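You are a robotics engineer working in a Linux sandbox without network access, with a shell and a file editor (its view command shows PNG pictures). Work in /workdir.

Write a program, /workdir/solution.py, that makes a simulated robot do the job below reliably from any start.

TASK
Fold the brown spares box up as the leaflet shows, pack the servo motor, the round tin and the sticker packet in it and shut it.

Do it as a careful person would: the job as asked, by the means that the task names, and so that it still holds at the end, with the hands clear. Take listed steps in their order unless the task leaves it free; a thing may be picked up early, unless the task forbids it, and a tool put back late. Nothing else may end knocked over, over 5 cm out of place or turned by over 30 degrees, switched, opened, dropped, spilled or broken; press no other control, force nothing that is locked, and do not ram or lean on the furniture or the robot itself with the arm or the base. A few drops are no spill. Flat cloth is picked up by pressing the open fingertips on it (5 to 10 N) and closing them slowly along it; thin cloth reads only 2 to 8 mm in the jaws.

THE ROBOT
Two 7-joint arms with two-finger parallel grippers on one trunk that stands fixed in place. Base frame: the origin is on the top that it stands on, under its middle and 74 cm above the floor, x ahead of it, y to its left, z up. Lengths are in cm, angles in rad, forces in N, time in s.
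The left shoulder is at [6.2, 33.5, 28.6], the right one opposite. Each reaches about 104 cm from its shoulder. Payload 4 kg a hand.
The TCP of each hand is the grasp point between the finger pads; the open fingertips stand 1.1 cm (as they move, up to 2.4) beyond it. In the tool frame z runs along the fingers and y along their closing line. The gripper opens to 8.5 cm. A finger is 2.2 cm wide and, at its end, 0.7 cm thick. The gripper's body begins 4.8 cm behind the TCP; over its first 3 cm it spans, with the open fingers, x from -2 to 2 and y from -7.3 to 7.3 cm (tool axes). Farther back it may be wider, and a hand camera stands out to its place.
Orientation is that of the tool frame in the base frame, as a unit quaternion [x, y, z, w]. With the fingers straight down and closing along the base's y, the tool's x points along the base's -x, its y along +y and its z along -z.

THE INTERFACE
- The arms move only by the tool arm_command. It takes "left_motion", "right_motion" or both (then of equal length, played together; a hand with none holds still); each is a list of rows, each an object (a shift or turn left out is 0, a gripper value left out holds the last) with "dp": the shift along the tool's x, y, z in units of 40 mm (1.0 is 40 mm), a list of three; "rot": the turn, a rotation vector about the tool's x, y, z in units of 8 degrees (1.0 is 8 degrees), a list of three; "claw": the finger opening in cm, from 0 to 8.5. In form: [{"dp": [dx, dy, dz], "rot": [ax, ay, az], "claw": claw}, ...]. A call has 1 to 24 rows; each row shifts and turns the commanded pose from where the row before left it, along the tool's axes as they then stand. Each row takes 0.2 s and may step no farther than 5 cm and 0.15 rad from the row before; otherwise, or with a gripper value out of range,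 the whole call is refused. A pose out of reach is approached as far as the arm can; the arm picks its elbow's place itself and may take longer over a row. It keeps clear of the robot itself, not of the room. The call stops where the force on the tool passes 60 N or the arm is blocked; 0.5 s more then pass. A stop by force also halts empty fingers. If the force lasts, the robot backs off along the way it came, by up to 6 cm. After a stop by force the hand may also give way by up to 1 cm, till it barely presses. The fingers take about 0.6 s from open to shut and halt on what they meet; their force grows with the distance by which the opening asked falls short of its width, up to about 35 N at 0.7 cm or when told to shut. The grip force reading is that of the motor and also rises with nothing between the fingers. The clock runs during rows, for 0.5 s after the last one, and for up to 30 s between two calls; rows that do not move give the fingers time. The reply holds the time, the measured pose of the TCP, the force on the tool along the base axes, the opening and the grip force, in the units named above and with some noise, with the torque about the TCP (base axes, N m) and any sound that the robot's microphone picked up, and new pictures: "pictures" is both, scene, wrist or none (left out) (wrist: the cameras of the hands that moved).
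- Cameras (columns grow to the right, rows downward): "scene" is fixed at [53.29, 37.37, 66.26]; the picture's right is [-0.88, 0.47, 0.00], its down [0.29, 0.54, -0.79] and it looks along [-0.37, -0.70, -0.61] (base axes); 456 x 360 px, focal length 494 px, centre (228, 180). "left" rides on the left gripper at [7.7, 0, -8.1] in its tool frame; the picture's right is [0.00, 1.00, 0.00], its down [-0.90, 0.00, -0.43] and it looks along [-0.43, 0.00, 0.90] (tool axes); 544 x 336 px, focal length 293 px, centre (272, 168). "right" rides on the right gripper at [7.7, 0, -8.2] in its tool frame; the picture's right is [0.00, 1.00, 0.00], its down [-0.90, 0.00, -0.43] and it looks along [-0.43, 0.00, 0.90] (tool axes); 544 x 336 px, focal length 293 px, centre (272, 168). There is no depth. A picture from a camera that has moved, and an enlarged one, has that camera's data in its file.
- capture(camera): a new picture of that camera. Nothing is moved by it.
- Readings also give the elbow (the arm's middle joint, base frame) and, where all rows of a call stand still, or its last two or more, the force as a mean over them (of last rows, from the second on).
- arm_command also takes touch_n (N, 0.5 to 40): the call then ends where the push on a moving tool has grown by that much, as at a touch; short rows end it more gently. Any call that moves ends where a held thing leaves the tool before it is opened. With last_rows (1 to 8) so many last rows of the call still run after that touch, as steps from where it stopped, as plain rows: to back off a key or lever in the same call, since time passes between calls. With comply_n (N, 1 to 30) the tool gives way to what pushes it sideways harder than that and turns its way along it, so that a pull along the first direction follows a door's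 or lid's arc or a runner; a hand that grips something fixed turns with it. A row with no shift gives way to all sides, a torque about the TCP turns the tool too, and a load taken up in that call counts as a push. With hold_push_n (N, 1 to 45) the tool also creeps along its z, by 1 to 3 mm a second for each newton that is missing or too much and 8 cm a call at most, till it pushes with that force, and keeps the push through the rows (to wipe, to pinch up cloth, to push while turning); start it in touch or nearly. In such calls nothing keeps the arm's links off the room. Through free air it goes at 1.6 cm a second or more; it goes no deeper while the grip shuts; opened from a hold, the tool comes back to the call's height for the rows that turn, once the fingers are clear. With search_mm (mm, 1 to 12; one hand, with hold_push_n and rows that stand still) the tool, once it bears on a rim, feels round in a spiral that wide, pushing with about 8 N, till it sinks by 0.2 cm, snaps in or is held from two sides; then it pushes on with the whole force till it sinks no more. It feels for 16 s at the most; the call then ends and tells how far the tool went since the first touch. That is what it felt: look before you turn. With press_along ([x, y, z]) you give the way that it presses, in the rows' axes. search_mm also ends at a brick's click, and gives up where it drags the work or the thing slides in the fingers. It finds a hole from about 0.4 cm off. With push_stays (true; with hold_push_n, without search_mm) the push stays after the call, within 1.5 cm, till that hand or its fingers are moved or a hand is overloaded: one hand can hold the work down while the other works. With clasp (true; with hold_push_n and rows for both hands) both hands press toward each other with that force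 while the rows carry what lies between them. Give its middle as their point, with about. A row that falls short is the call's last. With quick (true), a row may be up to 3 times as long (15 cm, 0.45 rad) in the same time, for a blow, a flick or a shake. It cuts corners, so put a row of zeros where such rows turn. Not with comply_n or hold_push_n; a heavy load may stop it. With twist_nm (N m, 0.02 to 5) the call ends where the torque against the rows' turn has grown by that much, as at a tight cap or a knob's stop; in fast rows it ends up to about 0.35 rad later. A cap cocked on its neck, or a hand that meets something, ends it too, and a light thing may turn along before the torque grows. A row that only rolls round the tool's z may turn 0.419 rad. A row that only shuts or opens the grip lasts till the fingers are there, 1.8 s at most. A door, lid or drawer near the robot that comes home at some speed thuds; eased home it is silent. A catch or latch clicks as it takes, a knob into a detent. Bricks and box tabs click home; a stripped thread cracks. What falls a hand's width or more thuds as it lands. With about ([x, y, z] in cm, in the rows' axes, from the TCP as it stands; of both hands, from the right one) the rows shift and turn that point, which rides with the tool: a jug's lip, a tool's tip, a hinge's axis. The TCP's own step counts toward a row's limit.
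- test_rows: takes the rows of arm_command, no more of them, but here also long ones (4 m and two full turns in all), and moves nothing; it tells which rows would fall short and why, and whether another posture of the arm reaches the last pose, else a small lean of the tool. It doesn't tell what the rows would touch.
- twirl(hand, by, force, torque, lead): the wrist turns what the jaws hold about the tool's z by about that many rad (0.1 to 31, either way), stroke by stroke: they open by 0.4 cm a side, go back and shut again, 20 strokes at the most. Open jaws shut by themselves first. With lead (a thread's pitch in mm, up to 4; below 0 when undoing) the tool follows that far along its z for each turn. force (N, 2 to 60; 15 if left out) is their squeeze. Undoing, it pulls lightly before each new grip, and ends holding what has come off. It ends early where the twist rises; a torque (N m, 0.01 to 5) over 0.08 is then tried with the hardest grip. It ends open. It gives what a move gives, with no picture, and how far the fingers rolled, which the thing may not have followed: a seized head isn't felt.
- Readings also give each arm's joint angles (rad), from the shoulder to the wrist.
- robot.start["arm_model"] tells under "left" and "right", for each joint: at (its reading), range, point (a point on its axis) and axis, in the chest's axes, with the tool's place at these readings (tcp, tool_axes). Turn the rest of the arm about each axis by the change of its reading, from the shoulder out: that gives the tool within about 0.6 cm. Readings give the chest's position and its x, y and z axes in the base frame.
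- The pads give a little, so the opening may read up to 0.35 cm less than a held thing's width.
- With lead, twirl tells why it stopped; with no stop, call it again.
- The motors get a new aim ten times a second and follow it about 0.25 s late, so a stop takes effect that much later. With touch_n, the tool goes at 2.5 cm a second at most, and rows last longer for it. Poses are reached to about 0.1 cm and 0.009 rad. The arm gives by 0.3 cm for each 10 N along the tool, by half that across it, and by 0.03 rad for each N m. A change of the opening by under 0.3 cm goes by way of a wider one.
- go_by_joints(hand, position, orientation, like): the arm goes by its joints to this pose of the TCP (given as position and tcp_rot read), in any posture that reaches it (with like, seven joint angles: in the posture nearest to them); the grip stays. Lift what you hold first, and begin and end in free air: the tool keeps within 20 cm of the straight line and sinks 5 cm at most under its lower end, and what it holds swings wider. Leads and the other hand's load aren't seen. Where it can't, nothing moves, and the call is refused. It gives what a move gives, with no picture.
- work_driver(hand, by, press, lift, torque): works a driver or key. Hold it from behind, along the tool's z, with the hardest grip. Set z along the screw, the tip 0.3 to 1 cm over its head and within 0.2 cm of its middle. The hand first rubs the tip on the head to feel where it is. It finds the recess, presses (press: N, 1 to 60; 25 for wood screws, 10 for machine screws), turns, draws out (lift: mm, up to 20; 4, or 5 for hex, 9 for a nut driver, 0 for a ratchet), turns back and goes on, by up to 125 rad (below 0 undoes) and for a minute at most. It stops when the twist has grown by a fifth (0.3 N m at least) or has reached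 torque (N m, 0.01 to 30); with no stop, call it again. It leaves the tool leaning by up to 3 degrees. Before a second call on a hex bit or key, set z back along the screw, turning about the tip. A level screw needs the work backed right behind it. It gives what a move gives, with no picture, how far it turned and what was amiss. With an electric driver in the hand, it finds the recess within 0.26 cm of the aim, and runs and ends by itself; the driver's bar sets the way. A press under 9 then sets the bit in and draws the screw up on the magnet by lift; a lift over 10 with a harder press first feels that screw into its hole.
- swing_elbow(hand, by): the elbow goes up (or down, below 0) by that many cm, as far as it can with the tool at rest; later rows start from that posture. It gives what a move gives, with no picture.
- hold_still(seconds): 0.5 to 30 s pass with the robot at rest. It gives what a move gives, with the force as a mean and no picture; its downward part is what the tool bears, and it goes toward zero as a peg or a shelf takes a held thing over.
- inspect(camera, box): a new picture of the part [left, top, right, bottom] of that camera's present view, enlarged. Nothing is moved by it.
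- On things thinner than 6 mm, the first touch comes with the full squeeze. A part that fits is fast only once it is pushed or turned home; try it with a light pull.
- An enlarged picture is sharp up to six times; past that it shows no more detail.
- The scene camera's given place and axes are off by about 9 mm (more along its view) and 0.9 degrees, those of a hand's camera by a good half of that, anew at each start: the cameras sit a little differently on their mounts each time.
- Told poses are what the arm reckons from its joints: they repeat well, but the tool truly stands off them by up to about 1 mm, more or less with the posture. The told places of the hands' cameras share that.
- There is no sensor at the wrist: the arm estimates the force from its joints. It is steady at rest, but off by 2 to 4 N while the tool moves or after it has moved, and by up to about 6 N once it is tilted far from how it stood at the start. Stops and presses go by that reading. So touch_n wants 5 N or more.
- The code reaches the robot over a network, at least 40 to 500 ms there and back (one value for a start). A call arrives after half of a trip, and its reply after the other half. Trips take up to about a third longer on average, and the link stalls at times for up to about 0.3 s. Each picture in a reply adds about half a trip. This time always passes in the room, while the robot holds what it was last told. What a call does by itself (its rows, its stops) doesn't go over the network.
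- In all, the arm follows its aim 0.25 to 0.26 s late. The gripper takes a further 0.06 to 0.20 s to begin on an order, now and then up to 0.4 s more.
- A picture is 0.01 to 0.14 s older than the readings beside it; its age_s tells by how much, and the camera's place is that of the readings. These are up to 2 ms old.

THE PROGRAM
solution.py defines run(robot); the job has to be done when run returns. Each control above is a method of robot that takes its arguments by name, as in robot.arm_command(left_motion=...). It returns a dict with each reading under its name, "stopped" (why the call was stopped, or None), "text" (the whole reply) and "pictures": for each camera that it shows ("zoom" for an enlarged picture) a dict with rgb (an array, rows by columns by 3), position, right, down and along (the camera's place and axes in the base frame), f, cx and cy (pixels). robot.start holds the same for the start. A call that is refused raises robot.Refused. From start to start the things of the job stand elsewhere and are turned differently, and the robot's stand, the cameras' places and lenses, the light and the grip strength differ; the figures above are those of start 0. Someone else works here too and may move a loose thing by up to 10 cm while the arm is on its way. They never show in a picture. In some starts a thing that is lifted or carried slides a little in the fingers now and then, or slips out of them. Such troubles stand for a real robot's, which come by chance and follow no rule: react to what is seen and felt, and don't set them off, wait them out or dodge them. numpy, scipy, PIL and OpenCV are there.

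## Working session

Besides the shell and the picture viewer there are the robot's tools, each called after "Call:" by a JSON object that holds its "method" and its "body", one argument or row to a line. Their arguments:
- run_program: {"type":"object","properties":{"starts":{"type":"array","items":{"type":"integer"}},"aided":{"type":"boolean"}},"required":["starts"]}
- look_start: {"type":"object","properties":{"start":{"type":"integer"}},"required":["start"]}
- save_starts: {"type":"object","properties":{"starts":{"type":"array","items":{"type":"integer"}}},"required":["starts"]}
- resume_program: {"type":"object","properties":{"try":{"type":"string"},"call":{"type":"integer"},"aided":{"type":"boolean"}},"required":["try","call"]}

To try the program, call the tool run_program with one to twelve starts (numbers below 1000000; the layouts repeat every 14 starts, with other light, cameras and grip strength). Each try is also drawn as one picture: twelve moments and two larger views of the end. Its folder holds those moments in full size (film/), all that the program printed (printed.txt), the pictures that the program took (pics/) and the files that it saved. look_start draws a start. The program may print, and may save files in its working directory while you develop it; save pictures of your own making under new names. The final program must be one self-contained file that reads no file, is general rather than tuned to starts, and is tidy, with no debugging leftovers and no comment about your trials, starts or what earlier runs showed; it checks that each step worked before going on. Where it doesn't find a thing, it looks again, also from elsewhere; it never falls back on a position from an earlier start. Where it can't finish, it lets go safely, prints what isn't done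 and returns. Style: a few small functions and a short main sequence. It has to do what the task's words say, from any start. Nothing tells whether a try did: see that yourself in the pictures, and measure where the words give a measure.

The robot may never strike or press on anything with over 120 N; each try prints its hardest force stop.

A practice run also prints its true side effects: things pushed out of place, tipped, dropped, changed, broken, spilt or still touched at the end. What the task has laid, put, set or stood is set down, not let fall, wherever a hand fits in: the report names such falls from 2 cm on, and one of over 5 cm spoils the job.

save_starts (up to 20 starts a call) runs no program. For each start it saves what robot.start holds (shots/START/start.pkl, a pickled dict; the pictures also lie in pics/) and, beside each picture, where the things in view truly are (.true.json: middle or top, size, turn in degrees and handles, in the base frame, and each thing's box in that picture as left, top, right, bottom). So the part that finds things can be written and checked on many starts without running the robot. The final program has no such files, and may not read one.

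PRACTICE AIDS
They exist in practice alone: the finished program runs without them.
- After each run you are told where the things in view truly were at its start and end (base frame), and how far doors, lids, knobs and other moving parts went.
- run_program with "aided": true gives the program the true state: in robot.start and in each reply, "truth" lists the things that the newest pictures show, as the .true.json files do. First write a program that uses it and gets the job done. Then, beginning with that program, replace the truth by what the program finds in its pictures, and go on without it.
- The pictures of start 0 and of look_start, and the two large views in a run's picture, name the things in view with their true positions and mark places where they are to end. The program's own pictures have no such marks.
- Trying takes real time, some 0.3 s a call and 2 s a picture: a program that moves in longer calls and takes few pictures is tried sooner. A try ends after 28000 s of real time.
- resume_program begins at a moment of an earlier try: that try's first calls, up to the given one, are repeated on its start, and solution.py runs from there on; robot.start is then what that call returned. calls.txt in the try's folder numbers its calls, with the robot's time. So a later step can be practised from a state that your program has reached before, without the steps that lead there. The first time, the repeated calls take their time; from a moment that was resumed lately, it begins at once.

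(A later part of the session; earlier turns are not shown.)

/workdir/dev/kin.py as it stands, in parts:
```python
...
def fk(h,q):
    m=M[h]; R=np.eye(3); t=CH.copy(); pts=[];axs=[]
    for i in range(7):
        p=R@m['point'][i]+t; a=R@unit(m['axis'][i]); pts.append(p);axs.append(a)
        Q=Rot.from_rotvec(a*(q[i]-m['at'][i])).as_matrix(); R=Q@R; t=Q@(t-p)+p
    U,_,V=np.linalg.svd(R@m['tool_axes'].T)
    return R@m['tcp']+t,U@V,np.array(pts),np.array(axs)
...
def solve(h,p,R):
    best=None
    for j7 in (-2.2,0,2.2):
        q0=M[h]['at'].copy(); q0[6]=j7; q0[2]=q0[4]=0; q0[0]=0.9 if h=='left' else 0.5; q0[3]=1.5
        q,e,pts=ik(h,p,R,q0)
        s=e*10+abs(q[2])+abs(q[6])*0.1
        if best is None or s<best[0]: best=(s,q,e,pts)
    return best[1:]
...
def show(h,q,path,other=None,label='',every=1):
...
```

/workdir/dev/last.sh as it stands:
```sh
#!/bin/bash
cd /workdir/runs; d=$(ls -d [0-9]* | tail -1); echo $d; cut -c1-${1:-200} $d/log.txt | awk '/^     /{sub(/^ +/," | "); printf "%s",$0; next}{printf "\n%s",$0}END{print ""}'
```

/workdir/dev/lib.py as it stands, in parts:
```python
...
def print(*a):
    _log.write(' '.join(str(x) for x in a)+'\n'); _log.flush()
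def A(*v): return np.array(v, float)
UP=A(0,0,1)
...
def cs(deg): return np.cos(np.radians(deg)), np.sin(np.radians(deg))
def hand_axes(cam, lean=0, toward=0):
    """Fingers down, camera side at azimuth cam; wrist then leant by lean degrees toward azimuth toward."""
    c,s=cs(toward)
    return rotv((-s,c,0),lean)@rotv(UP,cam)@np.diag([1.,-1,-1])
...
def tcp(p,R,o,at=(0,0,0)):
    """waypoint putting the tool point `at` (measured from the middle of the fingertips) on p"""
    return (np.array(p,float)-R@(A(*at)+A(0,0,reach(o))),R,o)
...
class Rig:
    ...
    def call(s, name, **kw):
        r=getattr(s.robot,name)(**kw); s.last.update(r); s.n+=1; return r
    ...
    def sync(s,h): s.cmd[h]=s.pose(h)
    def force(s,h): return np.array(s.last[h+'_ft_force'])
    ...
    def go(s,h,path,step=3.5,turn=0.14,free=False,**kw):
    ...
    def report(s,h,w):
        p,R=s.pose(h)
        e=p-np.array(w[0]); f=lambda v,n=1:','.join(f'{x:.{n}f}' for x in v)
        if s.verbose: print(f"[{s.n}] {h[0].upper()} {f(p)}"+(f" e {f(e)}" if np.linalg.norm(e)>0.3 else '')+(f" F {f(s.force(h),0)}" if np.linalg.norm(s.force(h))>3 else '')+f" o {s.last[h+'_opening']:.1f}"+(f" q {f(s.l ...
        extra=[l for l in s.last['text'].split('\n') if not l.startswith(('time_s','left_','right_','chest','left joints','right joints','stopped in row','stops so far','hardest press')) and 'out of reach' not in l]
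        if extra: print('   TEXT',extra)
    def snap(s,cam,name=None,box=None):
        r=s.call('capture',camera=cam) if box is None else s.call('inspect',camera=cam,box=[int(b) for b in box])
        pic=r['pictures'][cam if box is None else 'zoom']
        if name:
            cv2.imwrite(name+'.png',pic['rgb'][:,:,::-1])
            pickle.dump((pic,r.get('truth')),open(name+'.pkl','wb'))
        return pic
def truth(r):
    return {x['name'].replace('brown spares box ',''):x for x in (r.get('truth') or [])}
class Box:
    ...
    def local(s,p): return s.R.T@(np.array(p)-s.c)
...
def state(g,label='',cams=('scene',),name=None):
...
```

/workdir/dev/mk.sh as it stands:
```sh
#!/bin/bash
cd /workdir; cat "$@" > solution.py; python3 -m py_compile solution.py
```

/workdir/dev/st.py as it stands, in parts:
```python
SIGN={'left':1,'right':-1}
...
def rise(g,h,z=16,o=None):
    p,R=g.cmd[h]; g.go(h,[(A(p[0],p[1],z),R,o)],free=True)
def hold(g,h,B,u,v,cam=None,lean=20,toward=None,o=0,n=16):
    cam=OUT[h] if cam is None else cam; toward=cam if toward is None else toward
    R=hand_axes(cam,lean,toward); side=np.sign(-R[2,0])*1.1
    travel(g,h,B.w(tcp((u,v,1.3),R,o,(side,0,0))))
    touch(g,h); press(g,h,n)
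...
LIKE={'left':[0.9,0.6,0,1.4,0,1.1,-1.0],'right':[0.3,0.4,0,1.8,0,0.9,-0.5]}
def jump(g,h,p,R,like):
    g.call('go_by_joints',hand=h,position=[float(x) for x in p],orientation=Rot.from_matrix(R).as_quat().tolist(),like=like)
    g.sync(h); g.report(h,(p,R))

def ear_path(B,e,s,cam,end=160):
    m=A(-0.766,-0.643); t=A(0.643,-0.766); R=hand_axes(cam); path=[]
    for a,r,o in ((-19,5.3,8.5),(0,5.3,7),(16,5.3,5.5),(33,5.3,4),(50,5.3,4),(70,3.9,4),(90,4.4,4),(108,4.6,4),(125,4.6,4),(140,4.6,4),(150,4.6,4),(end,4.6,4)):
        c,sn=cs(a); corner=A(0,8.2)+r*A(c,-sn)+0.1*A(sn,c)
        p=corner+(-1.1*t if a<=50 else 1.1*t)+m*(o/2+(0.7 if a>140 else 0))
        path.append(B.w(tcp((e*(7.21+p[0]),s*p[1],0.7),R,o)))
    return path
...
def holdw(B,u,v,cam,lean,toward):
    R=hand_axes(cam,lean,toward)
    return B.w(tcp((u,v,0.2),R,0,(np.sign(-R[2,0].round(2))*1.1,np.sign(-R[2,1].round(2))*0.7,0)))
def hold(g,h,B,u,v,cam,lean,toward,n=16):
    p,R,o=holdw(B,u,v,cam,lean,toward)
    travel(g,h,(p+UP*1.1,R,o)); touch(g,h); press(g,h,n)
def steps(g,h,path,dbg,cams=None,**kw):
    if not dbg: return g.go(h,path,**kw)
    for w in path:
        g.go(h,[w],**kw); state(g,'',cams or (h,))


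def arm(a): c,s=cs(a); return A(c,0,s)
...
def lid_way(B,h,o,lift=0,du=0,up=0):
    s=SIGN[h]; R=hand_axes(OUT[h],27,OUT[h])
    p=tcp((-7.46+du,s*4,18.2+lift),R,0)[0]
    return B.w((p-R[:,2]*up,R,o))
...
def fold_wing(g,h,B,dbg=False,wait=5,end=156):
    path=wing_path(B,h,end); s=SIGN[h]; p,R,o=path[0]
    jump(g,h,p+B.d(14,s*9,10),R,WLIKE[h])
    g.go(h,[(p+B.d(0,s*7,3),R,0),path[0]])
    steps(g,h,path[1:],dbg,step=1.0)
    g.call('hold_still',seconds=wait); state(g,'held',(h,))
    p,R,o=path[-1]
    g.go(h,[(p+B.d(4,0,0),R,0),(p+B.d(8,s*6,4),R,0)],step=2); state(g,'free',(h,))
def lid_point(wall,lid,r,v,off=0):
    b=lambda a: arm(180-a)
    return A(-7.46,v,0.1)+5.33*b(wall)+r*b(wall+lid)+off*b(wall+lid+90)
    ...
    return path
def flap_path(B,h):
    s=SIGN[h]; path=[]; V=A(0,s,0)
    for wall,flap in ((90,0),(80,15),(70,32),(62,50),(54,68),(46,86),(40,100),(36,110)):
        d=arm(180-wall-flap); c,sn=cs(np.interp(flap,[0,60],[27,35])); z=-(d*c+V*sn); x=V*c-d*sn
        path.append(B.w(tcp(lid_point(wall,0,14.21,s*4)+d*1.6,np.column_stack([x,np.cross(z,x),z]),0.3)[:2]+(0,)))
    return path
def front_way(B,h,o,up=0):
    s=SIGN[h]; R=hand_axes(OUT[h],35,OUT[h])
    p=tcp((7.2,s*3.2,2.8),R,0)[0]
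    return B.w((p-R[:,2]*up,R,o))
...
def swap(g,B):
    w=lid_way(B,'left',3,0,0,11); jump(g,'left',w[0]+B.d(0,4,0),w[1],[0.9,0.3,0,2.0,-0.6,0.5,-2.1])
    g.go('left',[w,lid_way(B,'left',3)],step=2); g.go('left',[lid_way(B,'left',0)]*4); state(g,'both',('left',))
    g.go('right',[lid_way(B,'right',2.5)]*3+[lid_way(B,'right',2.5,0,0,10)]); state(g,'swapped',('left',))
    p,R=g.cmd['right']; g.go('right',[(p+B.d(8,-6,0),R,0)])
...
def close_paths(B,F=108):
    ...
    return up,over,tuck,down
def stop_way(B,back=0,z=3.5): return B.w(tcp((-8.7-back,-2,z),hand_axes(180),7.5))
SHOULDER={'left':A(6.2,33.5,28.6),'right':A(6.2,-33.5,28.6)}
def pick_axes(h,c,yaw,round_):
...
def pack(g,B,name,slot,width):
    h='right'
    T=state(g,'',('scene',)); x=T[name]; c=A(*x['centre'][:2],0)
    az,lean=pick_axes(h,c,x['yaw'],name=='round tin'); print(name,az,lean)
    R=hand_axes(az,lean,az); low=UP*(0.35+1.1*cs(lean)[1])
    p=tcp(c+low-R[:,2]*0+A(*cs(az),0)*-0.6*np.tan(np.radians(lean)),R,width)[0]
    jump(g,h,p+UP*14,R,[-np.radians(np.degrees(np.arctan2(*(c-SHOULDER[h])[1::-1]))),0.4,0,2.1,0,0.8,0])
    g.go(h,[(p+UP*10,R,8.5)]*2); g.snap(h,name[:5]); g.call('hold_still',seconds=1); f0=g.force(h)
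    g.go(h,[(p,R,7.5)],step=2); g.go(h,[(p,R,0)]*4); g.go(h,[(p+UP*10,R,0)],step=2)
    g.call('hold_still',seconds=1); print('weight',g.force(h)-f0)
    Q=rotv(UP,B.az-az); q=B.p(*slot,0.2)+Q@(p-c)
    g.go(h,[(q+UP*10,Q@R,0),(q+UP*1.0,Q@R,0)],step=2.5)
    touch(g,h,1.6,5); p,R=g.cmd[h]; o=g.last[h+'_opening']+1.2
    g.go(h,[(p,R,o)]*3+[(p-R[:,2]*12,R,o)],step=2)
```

View /workdir/pics/m.png

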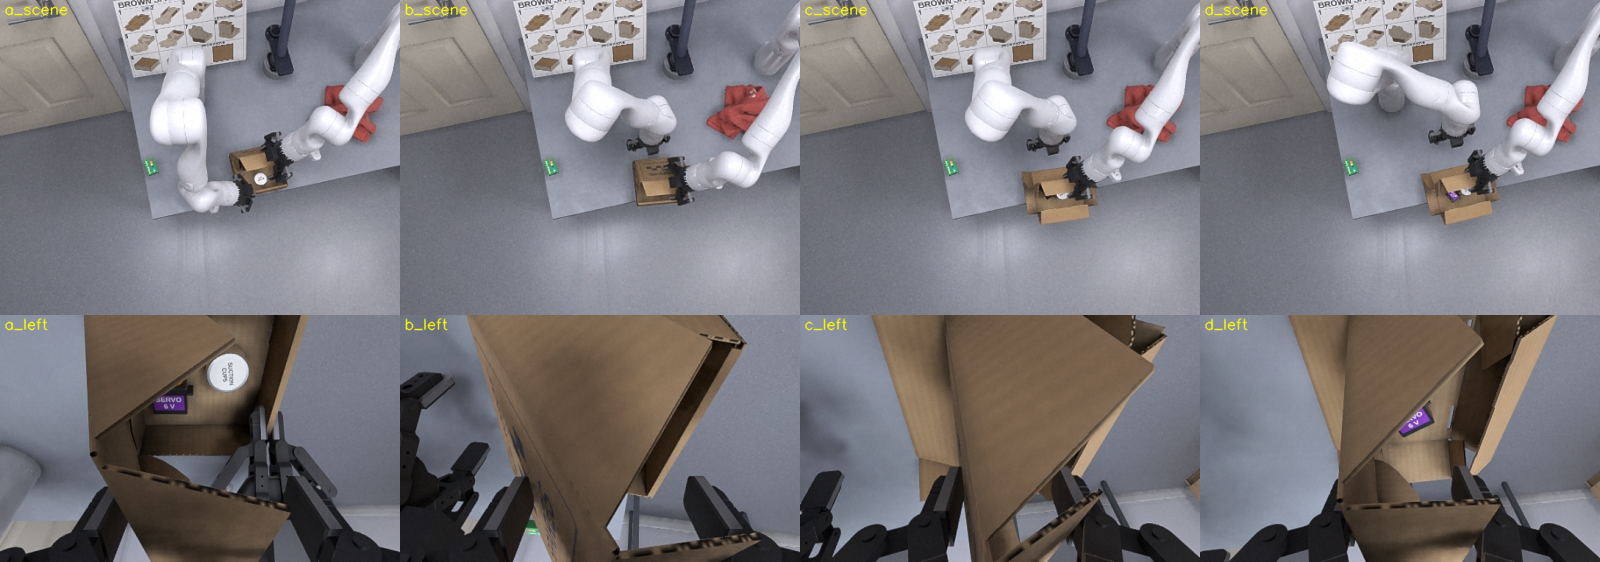

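```bash
cd /workdir; cat > /tmp/c5.py <<'E'
import sys; sys.path.insert(0,'/workdir/dev')
from kin import *
for h in('left','right'):
    p,R,pts,axs=fk(h,np.zeros(7)); print(h,p,R,pts,axs,sep='\n')
for i in range(14):
    D=pickle.load(open(f'/workdir/shots/{i}/start.pkl','rb'))
    print(i,D['chest position'] if 'chest position' in D else [k for k in D if 'chest' in k],np.array(D['arm_model']['left']['point'])[1],np.array(D['arm_model']['right']['point'])[1],D['left_position'],D['right_position'],np.round(D['left_joint angles'],1),np.round(D['right_joint angles'],1))
E
python3 /tmp/c5.py
```

```text
left
[  6.01  32.86 133.05]
[[-1.  0.  0.]
 [-0. -1.  0.]
 [ 0.  0.  1.]]
[[  6.    33.    15.75]
 [  6.    33.54  28.58]
 [  6.    34.18  49.62]
 [  6.    33.53  70.66]
 [  6.01  32.91  91.5 ]
 [  6.01  32.89 102.1 ]
 [  6.01  32.87 118.84]]
[[ 0.  0. -1.]
 [ 0.  1.  0.]
 [ 0.  0.  1.]
 [ 0.  1. -0.]
 [ 0. -0.  1.]
 [-0.  1. -0.]
 [ 0.  0.  1.]]
right
[  6.   -32.87 133.05]
[[-1. -0. -0.]
 [ 0. -1. -0.]
 [-0. -0.  1.]]
[[  6.   -33.    15.75]
 [  6.   -33.54  28.58]
 [  6.   -34.18  49.61]
 [  5.99 -33.53  70.66]
 [  5.99 -32.9   91.5 ]
 [  5.99 -32.89 102.1 ]
 [  6.   -32.86 118.84]]
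[[ 0.  0.  1.]
 [ 0.  1.  0.]
 [ 0.  0. -1.]
 [ 0.  1.  0.]
 [ 0. -0. -1.]
 [ 0.  1.  0.]
 [ 0.  0. -1.]]
0 [-0.0, 0.01, 28.57] [ 6.24 33.48  0.  ] [  5.92 -33.53   0.  ] [54.33, -0.13, 29.69] [49.57, -56.57, 25.77] [ 0.5  0.7 -0.4  0.9  0.2  1.6  2.4] [-0.2  0.5  0.6  1.4 -0.3  1.3 -2.4]
1 [-0.01, 0.01, 28.59] [ 6.39 33.37  0.  ] [  5.87 -33.52   0.  ] [37.48, -3.31, 24.2] [41.91, -56.63, 30.43] [ 0.8  0.5 -0.1  1.5  0.   1.2  2.3] [-0.2  0.3  0.5  1.5 -0.1  1.3 -2.4]
2 [0.0, -0.01, 28.58] [ 6.31 33.44  0.  ] [  5.96 -33.54   0.  ] [54.13, -4.37, 32.42] [48.62, -55.23, 27.36] [ 0.6  0.8 -0.2  0.6  0.1  1.7  2.4] [-0.1  0.5  0.6  1.4 -0.3  1.3 -2.4]
3 [-0.01, 0.01, 28.59] [ 6.44 33.31  0.  ] [  5.87 -33.52   0.  ] [37.2, -5.51, 25.97] [43.1, -56.93, 32.6] [ 1.   0.5  0.1  1.4 -0.1  1.3  2.3] [-0.2  0.3  0.5  1.4 -0.2  1.4 -2.4]
4 [-0.01, -0.0, 28.58] [ 6.37 33.39  0.  ] [  5.85 -33.52   0.  ] [37.5, -3.08, 23.66] [44.77, -60.07, 31.33] [ 0.8  0.5 -0.1  1.5  0.1  1.2  2.2] [-0.3  0.4  0.5  1.4 -0.2  1.4 -2.3]
5 [-0.01, 0.01, 28.58] [ 6.44 33.31  0.  ] [  5.8 -33.5   0. ] [37.45, -3.68, 33.53] [44.95, -60.38, 28.11] [ 0.9  0.4  0.1  1.2 -0.1  1.5  2.3] [-0.4  0.4  0.3  1.4 -0.1  1.3 -2.4]
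6 [0.01, -0.01, 28.59] [ 6.35 33.41  0.  ] [  6.   -33.54   0.  ] [53.87, -7.21, 31.46] [38.23, -49.12, 33.22] [ 0.7  0.8  0.1  0.5 -0.1  1.8  2.5] [-0.   0.1  0.5  1.7 -0.1  1.4 -2.6]
7 [0.01, -0.01, 28.58] [ 6.32 33.43  0.  ] [  5.88 -33.52   0.  ] [53.65, -8.6, 29.65] [47.57, -58.23, 24.4] [ 0.6  0.9 -0.3  0.5  0.2  1.7  2.4] [-0.2  0.5  0.5  1.5 -0.2  1.2 -2.4]
8 [-0.01, 0.01, 28.57] [ 6.07 33.53  0.  ] [  6.39 -33.37   0.  ] [41.67, 43.41, 33.04] [37.54, 1.03, 25.66] [ 0.1  0.2  0.5  1.6 -0.1  1.4 -2.8] [ 0.8  0.4 -0.   1.5  0.   1.2  2.3]
9 [-0.0, -0.01, 28.6] [ 6.44 33.31  0.  ] [  5.8 -33.5   0. ] [37.23, -5.5, 26.71] [37.76, -57.91, 34.13] [ 1.   0.5  0.1  1.4 -0.1  1.3  2.3] [-0.4  0.2  0.4  1.5 -0.1  1.4 -2.4]
10 [0.01, 0.0, 28.59] [ 6.4  33.36  0.  ] [  5.73 -33.47   0.  ] [37.34, -4.56, 23.77] [40.7, -63.3, 31.47] [ 0.8  0.5 -0.1  1.4  0.   1.2  2.2] [-0.5  0.4  0.3  1.4 -0.1  1.4 -2.3]
11 [-0.01, -0.01, 28.56] [ 6.38 33.38  0.  ] [  6.02 -33.54   0.  ] [37.38, -4.18, 23.29] [45.85, -51.53, 31.72] [ 0.8  0.5 -0.1  1.5  0.1  1.2  2.2] [ 0.   0.4  0.7  1.5 -0.2  1.4 -2.5]
12 [-0.0, -0.01, 28.56] [ 6.43 33.32  0.  ] [  6.   -33.54   0.  ] [37.28, -5.14, 27.75] [41.79, -52.26, 28.72] [ 0.9  0.5  0.1  1.4 -0.   1.3  2.3] [-0.   0.3  0.6  1.6 -0.2  1.3 -2.5]
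13 [-0.01, 0.0, 28.57] [ 6.37 33.39  0.  ] [  6.04 -33.54   0.  ] [37.49, -3.22, 23.26] [39.94, -49.66, 30.4] [ 0.8  0.5 -0.1  1.5  0.1  1.2  2.2] [ 0.1  0.2  0.7  1.7 -0.1  1.3 -2.5]
```

```bash
cd /workdir; python3 - <<'E'
s=open('dev/st.py').read()
a=s.index('def jump'); b=s.index('def ear_path')
s=s[:a]+'''def posture(h,p,R):
    s=SIGN[h]; a,b=42.08,31.44
    d=p-30.95*R[:,2]-A(6,33*s,28.58); n=np.clip(np.linalg.norm(d),12,73.4); az=np.arctan2(d[1],d[0])
    elbow=np.arccos((n*n-a*a-b*b)/(2*a*b))
    pitch=np.arctan2(np.hypot(d[0],d[1]),d[2])-np.arccos((a*a+n*n-b*b)/(2*a*n))
    wrist=Rot.from_euler('ZY',[az,pitch+elbow]).inv()*Rot.from_matrix(R*A(-1,-1,1))
    j5,j6,j7=wrist.as_euler('ZYZ')
    return A(-s*az,pitch,0,elbow,s*j5,j6,s*j7)
def jump(g,h,p,R,like=None):
    like=posture(h,p,R).tolist() if like is None else like
    g.call('go_by_joints',hand=h,position=[float(x) for x in p],orientation=Rot.from_matrix(R).as_quat().tolist(),like=like)
    g.sync(h); g.report(h,(p,R))
    if np.abs(np.array(g.last[h+'_joint angles'])-like).max()>0.6: print('POSTURE',np.array(like),g.last[h+'_joint angles'])

'''+s[b:]
s=s.replace("c,sn=cs(np.interp(flap,[0,60],[27,35]))","c,sn=cs(np.interp(flap,[0,60],[22,27]))").replace("lid_point(wall,0,14.21,s*4)+d*1.6","lid_point(wall,0,14.21,s*2)+d*1.5")
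s=s.replace("((90,0),(80,15),(70,32),(62,50),(54,68),(46,86),(40,100),(36,110))","((90,0),(80,15),(70,32),(62,50),(54,66),(44,82),(37,95),(32,105))")
a=s.index('def stop_way'); b=s.index('SHOULDER=')
s=s[:a]+'''def stop_way(B,back=0,up=0): return B.w(tcp((7.6+back,0,2.5+up),hand_axes(0,45,0),7.5,(-1.1,0,0)))
'''+s[b:]
s=s.replace("jump(g,h,p+UP*14,R,[-np.radians(np.degrees(np.arctan2(*(c-SHOULDER[h])[1::-1]))),0.4,0,2.1,0,0.8,0])","jump(g,h,p+UP*14,R)")
s=s.replace("g.go(h,[(p+UP*10,R,8.5)]*2); g.snap(h,name[:5]); g.call('hold_still',seconds=1); f0=g.force(h)","g.go(h,[(p+UP*10,R,8.5)]*2); g.snap(h); x=truth(g.last).get(name)\n    if x is None or np.linalg.norm(np.array(x['centre'][:2])-c[:2])>0.5: return pack(g,B,name,slot,width)")
s=s.replace("    g.call('hold_still',seconds=1); print('weight',g.force(h)-f0)\n","    if g.last[h+'_opening']<2: return pack(g,B,name,slot,width)\n")
open('dev/st.py','w').write(s)
E
cat > /tmp/c4.py <<'E'
import sys; sys.path.insert(0,'/workdir/dev')
from kin import *
exec(open('/workdir/dev/st.py').read())
B=Box((36.8,-16.4),0)
for h,w in (('left',lid_way(B,'left',3)),('right',front_way(B,'right',0)),('right',stop_way(B)),('right',stop_way(B,2,10))): print(posture(h,*w[:2]),solve(h,*w[:2])[:2])
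show('left',[0.9,0.3,0,2.0,-0.6,0.5,-2.1],flap_path(B,'left'),holdw(B,2,-1,0,20,-40),every=2)
up,over,tuck,down=close_paths(B)
q=show('left',[0.7,0.4,-0.1,2.0,-1.0,0.8,-1.8],up[-1:]+over+tuck[:2],stop_way(B))
E
python3 /tmp/c4.py
```

```text
[ 0.91  0.34  0.    1.93 -0.55  0.55 -2.06] (array([ 0.91,  0.34, -0.  ,  1.93, -0.56,  0.56, -2.05]), np.float64(6.234979295107078e-14))
[-0.15  0.73  0.    2.08 -1.02  0.73 -0.51] (array([-0.15,  0.73,  0.  ,  2.08, -1.02,  0.73, -0.5 ]), np.float64(2.7810841542869826e-14))
[ 0.26  1.2   0.    1.02 -0.18  1.69 -0.21] (array([ 0.26,  1.2 ,  0.  ,  1.02, -0.18,  1.69, -0.21]), np.float64(6.186983938747818e-14))
[ 0.25  1.1   0.    0.89 -0.19  1.91 -0.24] (array([ 0.23,  1.11, -0.06,  0.89, -0.15,  1.91, -0.27]), np.float64(3.644785633504067e-14))
 holder [ 0.2  0.7 -0.   2.  -0.4  0.7  0.1] e=0.0
 l [ 29. -14.  23.] [ 1.   0.4  0.1  1.7 -0.4  0.8 -2.3] e=0.0 other 10.0 pole 16 elbow [14. 20. 68.]
 l [ 23. -13.  22.] [ 1.   0.4 -0.   1.8 -0.6  0.8 -2.2] e=0.0 other 12.9 pole 18 elbow [15. 21. 68.]
 l [ 20. -13.  19.] [ 0.8  0.5 -0.1  1.9 -0.9  0.9 -2. ] e=0.0 other 12.8 pole 16 elbow [21. 19. 65.]
 l [ 16. -13.  15.] [ 0.7  0.7 -0.2  1.9 -1.   0.9 -1.9] e=0.0 other 12.7 pole 12 elbow [26. 16. 61.]
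 l [ 15. -13.  13.] [ 0.7  0.8 -0.2  1.9 -1.   1.  -1.8] e=0.0 other 13.0 pole 11 elbow [29. 15. 59.]
 holder [ 0.3  1.2  0.   1.  -0.2  1.7 -0.2] e=0.0
 l [ 37. -15.  16.] [ 1.   0.6  0.2  1.6 -0.5  0.7 -2.1] e=0.0 other 6.1 pole 17 elbow [20. 14. 64.]
 l [ 39. -15.  16.] [ 0.9  0.6  0.2  1.6 -0.5  0.8 -2.1] e=0.0 other 4.7 pole 17 elbow [21. 14. 63.]
 l [ 40. -15.  15.] [ 0.9  0.7  0.1  1.5 -0.5  0.8 -2.1] e=0.0 other 2.7 pole 19 elbow [23. 13. 62.]
 l [ 42. -15.  13.] [ 0.8  0.7  0.1  1.5 -0.5  0.9 -2. ] e=0.0 other 0.7 pole 20 elbow [25. 13. 60.]
 l [ 43. -15.  12.] [ 0.8  0.8  0.1  1.4 -0.5  0.9 -2. ] e=0.0 other -0.5 pole 21 elbow [27. 12. 58.]
 l [ 43. -15.  11.] [ 0.8  0.8  0.1  1.4 -0.5  0.9 -2. ] e=0.0 other -0.1 pole 21 elbow [27. 12. 58.]
 l [ 42. -15.  12.] [ 0.8  0.8  0.1  1.4 -0.5  0.9 -2. ] e=0.0 other 1.2 pole 20 elbow [26. 12. 59.]
```

```bash
cd /workdir; cat > dev/e10.py <<'E'
def main(robot):
    g=Rig(robot); B=Box((35.8,-16.4),0); g.verbose=0
    swap(g,B)
    fold_wing(g,'right',B,end=160)
    T=state(g,'',('right','left')); B2=Box(T['brown spares box']['centre'],T['brown spares box']['yaw']-90)
    g.verbose=1; r='right'
    w=holdw(B2,2,-1,0,20,-40); jump(g,r,w[0]+UP*14,w[1]); hold(g,r,B2,2,-1,0,20,-40)
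    h='left'; P=flap_path(B2,h)
    g.go(h,[lid_way(B,h,1.2)]*3+[lid_way(B2,h,1.2),P[0][:2]+(1.2,)],step=1); g.go(h,[P[0]]*4); state(g,'flap',(h,))
    g.verbose=0
    steps(g,h,P[1:],True,(h,),step=1.5,turn=0.1)
    g.call('hold_still',seconds=4)
    g.go(h,[flap_way(B2,h,32,f) for f in (85,65)],step=1.5)
    p,R=g.cmd[h]; g.go(h,[(p,R,3)]*3+[(p-R[:,2]*8,R,3)],step=1.5)
    state(g,'free',('left','right'))
    rise(g,r,18); B=B2
    pack(g,B,'servo motor',(-3.4,-2.4),4.2)
    pack(g,B,'round tin',(2.6,0),4.3)
    pack(g,B,'sticker packet',(-3.4,2.6),3.6)
    rise(g,r,20)
    T=state(g,'end',('scene','right'),'c')
    for k in ('servo motor','round tin','sticker packet'): print(k,B.local(T[k]['centre']),T[k]['yaw'],T[k]['tilt'])
E
python3 - <<'E'
s=open('/workdir/dev/st.py').read()
a=s.index('def flap_path'); b=s.index('def front_way')
s=s[:a]+'''def flap_way(B,h,wall,flap):
    s=SIGN[h]; V=A(0,s,0)
    d=arm(180-wall-flap); c,sn=cs(np.interp(flap,[0,60],[22,27])); z=-(d*c+V*sn); x=V*c-d*sn
    return B.w(tcp(lid_point(wall,0,14.21,s*2)+d*1.5,np.column_stack([x,np.cross(z,x),z]),0.3)[:2]+(0,))
def flap_path(B,h): return [flap_way(B,h,*a) for a in ((90,0),(80,15),(70,32),(62,50),(54,66),(44,82),(37,95),(32,105))]
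'''+s[b:]
open('/workdir/dev/st.py','w').write(s)
E
dev/mk.sh dev/lib.py dev/st.py dev/e10.py
```

```text
(no output)
```

Call:
{"method": "resume_program", "body": {
  "try": "022_start1",
  "call": 264,
  "aided": true
}}

```text
start 1: the program ran to its end; ended at 573 s after 84 calls; force stops 0; side effects: none; picture: runs/027_start1/film.png
truly, at the start (base frame, cm): brown spares box middle [25.2, -27.7, 0.1], turned 110.0 degrees; servo motor middle [40.3, -48.0, 1.0], turned -19.0 degrees; brown spares box inside top [25.1, -27.7, 0.2], turned 110.0 degrees; round tin middle [30.9, -51.2, 1.0], turned -116.0 degrees; sticker packet middle [19.1, -51.6, 0.9], turned -176.0 degrees; brown spares box right front ear middle [31.1, -14.2, 0.1], turned to -0.0 degrees (shut 90.0, open 0.0); brown spares box inner wall middle [40.1, -22.3, 0.1], turned to -0.0 degrees (shut 90.0, open 0.0); brown spares box wall top middle [37.5, -23.3, 0.1], turned to -0.0 degrees (shut 90.0, open 0.0); brown spares box front wall middle [34.7, -24.3, 0.1], turned to -0.0 degrees (shut 90.0, open 0.0); brown spares box right side middle [21.6, -17.6, 0.1], turned to -0.0 degrees (shut 90.0, open 0.0); red t-shirt middle [22.5, 19.8, 2.6], its own corners (two of the hem, then the upper outer ends) [[28.0, 22.1, 0.6], [25.4, 17.4, 0.2], [21.6, 23.1, 0.1], [22.6, 5.2, 0.7]], the middle of its top edge [18.5, 16.0, 0.2], 20% lying open; brown spares box left front ear middle [38.4, -34.3, 0.1], turned to -0.0 degrees (shut 90.0, open 0.0); brown spares box left side middle [28.9, -37.8, 0.1], turned to -0.0 degrees (shut 90.0, open 0.0); brown spares box right back ear middle [12.1, -21.0, 0.1], turned to 0.0 degrees (shut 90.0, open 0.0); brown spares box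 left back ear middle [19.4, -41.2, 0.1], turned to 0.0 degrees (shut 90.0, open 0.0); brown spares box back wall middle [15.7, -31.1, 0.1], turned to -0.0 degrees (shut 90.0, open 0.0)
truly, at the end (base frame, cm): brown spares box middle [37.0, -16.4, 0.1], turned 90.0 degrees; servo motor middle [33.6, -18.7, 1.2], turned -1.0 degrees; brown spares box inside top [36.9, -16.4, 0.2], turned 90.0 degrees; round tin middle [39.4, -16.2, 1.2], turned -80.0 degrees; sticker packet middle [30.7, -28.9, 0.9], turned -176.0 degrees; brown spares box lid flap middle [12.8, -16.3, 12.4], turned to 59.4 degrees (shut 90.0, open 0.0); brown spares box right lid wing middle [19.7, -8.6, 8.5], turned to 90.9 degrees (shut 90.0, open 0.0); brown spares box lid middle [18.9, -16.3, 6.5], turned to -0.9 degrees (shut 90.0, open 0.0); brown spares box right back ear middle [29.9, -11.1, 2.7], turned to 93.6 degrees (shut 90.0, open 0.0); brown spares box wall top middle [44.2, -16.4, 5.4], turned to 89.3 degrees (shut 90.0, open 0.0); brown spares box right side middle [37.0, -8.3, 2.8], turned to 89.9 degrees (shut 90.0, open 0.0); brown spares box left back ear middle [29.8, -21.7, 2.8], turned to 91.3 degrees (shut 90.0, open 0.0); brown spares box back wall middle [27.3, -16.4, 1.5], turned to 31.7 degrees (shut 90.0, open 0.0); brown spares box left lid wing middle [19.6, -24.0, 8.5], turned to 92.7 degrees (shut 90.0, open 0.0); brown spares box left side middle [37.0, -24.5, 2.8], turned to 89.2 degrees (shut 90.0, open 0.0); brown spares box front wall middle [44.5, -16.4, 2.8], turned to 89.5 degrees (shut 90.0, open 0.0)
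truly, parts that move: brown spares box right front ear turns from 90 (shut) to 0 (open) degrees: -0 at the start, -0 to 89.6 on the way, 89.6 at the end; brown spares box inner wall turns from 90 (shut) to 0 (open) degrees: -0 at the start, -0 to 89.9 on the way, 89.9 at the end; brown spares box wall top turns from 90 (shut) to 0 (open) degrees: -0 at the start, -0 to 89.5 on the way, 89.3 at the end; brown spares box front wall turns from 90 (shut) to 0 (open) degrees: -0 at the start, -0 to 89.5 on the way, 89.5 at the end; brown spares box right side turns from 90 (shut) to 0 (open) degrees: -0 at the start, -0 to 90 on the way, 89.9 at the end; brown spares box left front ear turns from 90 (shut) to 0 (open) degrees: -0 at the start, -0 to 89.6 on the way, 89.6 at the end; brown spares box left side turns from 90 (shut) to 0 (open) degrees: -0 at the start, -0 to 89.2 on the way, 89.2 at the end; brown spares box right back ear turns from 90 (shut) to 0 (open) degrees: 0 at the start, 0 to 93.7 on the way, 93.6 at the end
```

```bash
cd /workdir; dev/last.sh 150; d=$(ls -d runs/[0-9]* | tail -1); tail -1 $d/calls.txt
```

```text
027_start1
 | both S+=90 S-=89 BE+=94 BE-=91 WT=90 IW=90 BW=79 LID=11 W+=91 x=37.0 y=-16.3 z=0.1 yaw=90 | swapped S+=90 S-=89 BE+=94 BE-=91 WT=90 IW=90 BW=79 LID=11 W+=91 x=36.9 y=-16.3 z=0.1 yaw=90 | held S-=89 BE+=94 BE-=91 FW=90 WT=89 IW=90 BW=79 LID=11 W+=91 W-=158 x=36.9 y=-16.4 z=0.1 yaw=90 | free S+=90 S-=89 FE-=90 BE+=94 BE-=91 WT=89 BW=79 LID=10 W+=91 W-=93 x=36.9 y=-16.3 z=0.1 yaw=90 | 
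[17] R 38.5,-17.2,16.8 o 0.0
[18] R 38.5,-17.2,3.9 o 0.0
[19] R 38.5,-17.2,2.8 e 0.0,-0.0,0.8 o 0.0
[20] R 38.5,-17.2,2.7 F -1,-1,16 o 0.0
[21] L 29.5,-13.4,23.4 o 1.2
[22] L 29.5,-13.4,23.4 o 0.2 | flap S+=90 S-=89 FE-=90 BE+=94 BE-=91 FW=90 WT=89 IW=90 BW=85 LID=7 FLAP=-2 x=36.9 y=-16.3 z=0.1 yaw=90 | BW=74 LID=9 FLAP=12 | BW=63 LID=10 FLAP=29 | BW=56 LID=8 FLAP=47 | BW=49 LID=6 FLAP=64 | BW=40 LID=5 FLAP=81 | BW=35 LID=3 FLAP=94 | BW=30 LID=2 FLAP=104 | free S+=90 S-=89 FE-=90 BE+=94 BE-=91 FW=90 WT=89 BW=32 LID=-0 W+=91 W-=93 FLAP=60 x=37.0 y=-16.3 z=0.1 yaw=90 | 
servo motor -19.0 0 | 
round tin -35.62535297910871 0 | 
sticker packet 4.000000000000014 15 | 
sticker packet 9.0 0
   stopped: stopped in row 16 (right hand): the held thing left the tool; the commanded pose is now the measured one | end S+=90 S-=89 BE+=94 BE-=91 FW=90 WT=89 BW=32 W+=91 W-=93 FLAP=59 x=37.0 y=-16.4 z=0.1 yaw=90
servo motor [-3.3 -2.4  1.2] -1.0 0
round tin [2.5 0.1 1.2] -80.0 0
sticker packet [ -6.2 -12.6   0.9] -176.0 0
348 572.6 s capture
```

```bash
cd /workdir; ls; ls dev; cat dev/lib.py
```

```text
__pycache__
dev
log.txt
pics
runs
shots
solution.py
start0
e1.py
e10.py
e2.py
e3.py
e4.py
e5.py
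e6.py
e7.py
e8.py
e9.py
kin.py
last.sh
lib.py
lib0.py
mk.sh
mont.py
ortho.py
st.py
import numpy as np, cv2, pickle, json, time
from scipy.spatial.transform import Rotation as Rot
np.set_printoptions(precision=2, suppress=True, linewidth=160)
_log=open('log.txt','w')
def print(*a):
    _log.write(' '.join(str(x) for x in a)+'\n'); _log.flush()
def A(*v): return np.array(v, float)
UP=A(0,0,1)
def unit(v): v=np.array(v,float); return v/np.linalg.norm(v)
def rotv(ax,deg): return Rot.from_rotvec(unit(ax)*np.radians(deg)).as_matrix()
def cs(deg): return np.cos(np.radians(deg)), np.sin(np.radians(deg))
def hand_axes(cam, lean=0, toward=0):
    """Fingers down, camera side at azimuth cam; wrist then leant by lean degrees toward azimuth toward."""
    c,s=cs(toward)
    return rotv((-s,c,0),lean)@rotv(UP,cam)@np.diag([1.,-1,-1])
def reach(o):
    s=-0.11+o/11.4
    return 2.36+5.7*(np.sqrt(1-s*s)-np.sqrt(1-0.11**2))
def tcp(p,R,o,at=(0,0,0)):
    """waypoint putting the tool point `at` (measured from the middle of the fingertips) on p"""
    return (np.array(p,float)-R@(A(*at)+A(0,0,reach(o))),R,o)
class Short(Exception): pass
class Rig:
    def __init__(s, robot):
        s.robot=robot; s.last=dict(robot.start); s.n=0; s.cmd={}; s.verbose=True
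        if 'left_position' not in s.last: s.call('hold_still',seconds=0.5)
        s.sync('left'); s.sync('right')
    def call(s, name, **kw):
        r=getattr(s.robot,name)(**kw); s.last.update(r); s.n+=1; return r
    def pose(s,h):
        return np.array(s.last[h+'_position'],float), Rot.from_quat(s.last[h+'_tcp_rot']).as_matrix()
    def sync(s,h): s.cmd[h]=s.pose(h)
    def force(s,h): return np.array(s.last[h+'_ft_force'])
    def rows(s,h,path,step,turn):
        p,R=s.cmd[h]; rows=[]; poses=[]
        for w in path:
            q,Q=np.array(w[0],float),w[1]
            rv=Rot.from_matrix(R.T@Q).as_rotvec()
            n=max(1,int(np.ceil(max(np.linalg.norm(q-p)/step,np.linalg.norm(rv)/turn))))
            d=(q-p)/n
            for i in range(n):
                row={'dp':(R.T@d/4).tolist(),'rot':(np.degrees(rv/n)/8).tolist()}
                if len(w)>2 and w[2] is not None: row['claw']=float(w[2])
                rows.append(row); R=R@Rot.from_rotvec(rv/n).as_matrix(); p=p+d; poses.append((p,R))
            p,R=q,Q
        return rows,poses
    def go(s,h,path,step=3.5,turn=0.14,free=False,**kw):
        rows,poses=s.rows(h,path,step,turn)
        for i in range(0,len(rows),24):
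            p0=s.cmd[h][0]
            r=s.call('arm_command',**{h+'_motion':rows[i:i+24]},**kw)
            s.cmd[h]=poses[min(i+24,len(rows))-1]
            if 'out of reach' in r['text']:
                print('   SHORT',[l for l in r['text'].split('\n') if 'out of reach' in l]); s.sync(h); s.verbose=2; s.report(h,path[-1]); raise Short()
            if r['stopped']:
                if 'as much as was asked' not in r['stopped']: print('   stopped:',r['stopped'])
                m=s.pose(h)[0]
                if 'held thing left' in r['stopped']:
                    s.sync(h); k=int(r['stopped'].split('row ')[1].split()[0])
                    rest=[(p,R,row.get('claw')) for (p,R),row in zip(poses,rows)][i+k-1:]
                    return s.go(h,rest,step*1.2,min(turn*1.05,0.149),free,**kw)
                if 'touch_n' in kw:
                    d=unit(s.cmd[h][0]-p0); s.cmd[h]=(p0+d*((m-p0)@d),s.cmd[h][1])
                else: s.sync(h)
                break
        s.report(h,path[-1])
        if free: s.sync(h)
        return r
    def report(s,h,w):
        p,R=s.pose(h)
        e=p-np.array(w[0]); f=lambda v,n=1:','.join(f'{x:.{n}f}' for x in v)
        if s.verbose: print(f"[{s.n}] {h[0].upper()} {f(p)}"+(f" e {f(e)}" if np.linalg.norm(e)>0.3 else '')+(f" F {f(s.force(h),0)}" if np.linalg.norm(s.force(h))>3 else '')+f" o {s.last[h+'_opening']:.1f}"+(f" q {f(s.last[h+'_joint angles'])}" if s.verbose>1 else ''))
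        extra=[l for l in s.last['text'].split('\n') if not l.startswith(('time_s','left_','right_','chest','left joints','right joints','stopped in row','stops so far','hardest press')) and 'out of reach' not in l]
        if extra: print('   TEXT',extra)
    def snap(s,cam,name=None,box=None):
        r=s.call('capture',camera=cam) if box is None else s.call('inspect',camera=cam,box=[int(b) for b in box])
        pic=r['pictures'][cam if box is None else 'zoom']
        if name:
            cv2.imwrite(name+'.png',pic['rgb'][:,:,::-1])
            pickle.dump((pic,r.get('truth')),open(name+'.pkl','wb'))
        return pic
def truth(r):
    return {x['name'].replace('brown spares box ',''):x for x in (r.get('truth') or [])}
class Box:
    def __init__(s,c,az):
        s.c=A(c[0],c[1],0); s.R=rotv(UP,az); s.az=az
    def p(s,*v): return s.c+s.R@np.array(v,float).ravel()
    def d(s,*v): return s.R@np.array(v,float).ravel()
    def w(s,way): return (s.p(way[0]),s.R@way[1])+tuple(way[2:])
    def ws(s,ways): return [s.w(x) for x in ways]
    def local(s,p): return s.R.T@(np.array(p)-s.c)
SHORT={'right side':'S+','left side':'S-','right front ear':'FE+','left front ear':'FE-','right back ear':'BE+','left back ear':'BE-','front wall':'FW','wall top':'WT','inner wall':'IW','back wall':'BW','lid':'LID','right lid wing':'W+','left lid wing':'W-','lid flap':'FLAP'}
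def state(g,label='',cams=('scene',),name=None):
    T={}
    for c in cams:
        g.snap(c,(name+'_'+c) if name else None); T.update(truth(g.last))
    b=T.get('brown spares box')
    now={SHORT[k]:T[k]['now'] for k in SHORT if k in T}
    if b: now.update(x=b['centre'][0]*5,y=b['centre'][1]*5,z=b['centre'][2]*10,yaw=b['yaw'],tilt=b['tilt'])
    old=g.__dict__.setdefault('seen',{}); out=[]
        if abs(v-old.get(k,0))>0.9 or (label and abs(v)>0.9):
            old[k]=v; out.append(f"{k}={v/5:.1f}" if k in 'xy' else f"z={v/10:.1f}" if k=='z' else f"{k}={v:.0f}")
    print('    ',label,*out)
    return T
def true_box(T):
    """pose from all flat pivots, for better than the rounded yaw"""
    loc={'right side':(0,8.09),'left side':(0,-8.09),'front wall':(7.46,0),'back wall':(-7.46,0)}
    b=T['brown spares box']; c=np.array(b['centre'][:2]); az=b['yaw']-90
    ns=[k for k in loc if k in T]
    if len(ns)>=3:
        P=np.array([T[k]['pivot'][:2] for k in ns]+[c]); Q=np.array([loc[k] for k in ns]+[(0,0)])
        a,q=P-P.mean(0),Q-Q.mean(0)
        az2=np.degrees(np.arctan2((q[:,0]*a[:,1]-q[:,1]*a[:,0]).sum(),(q*a).sum()))
        az=(az+az+((az2-az+180)%360-180))/2
        c=P.mean(0)-rotv(UP,az)[:2,:2]@Q.mean(0)
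    return Box(c,az)

def run(robot):
    try: main(robot)
    except Short: print('ABORT')
```

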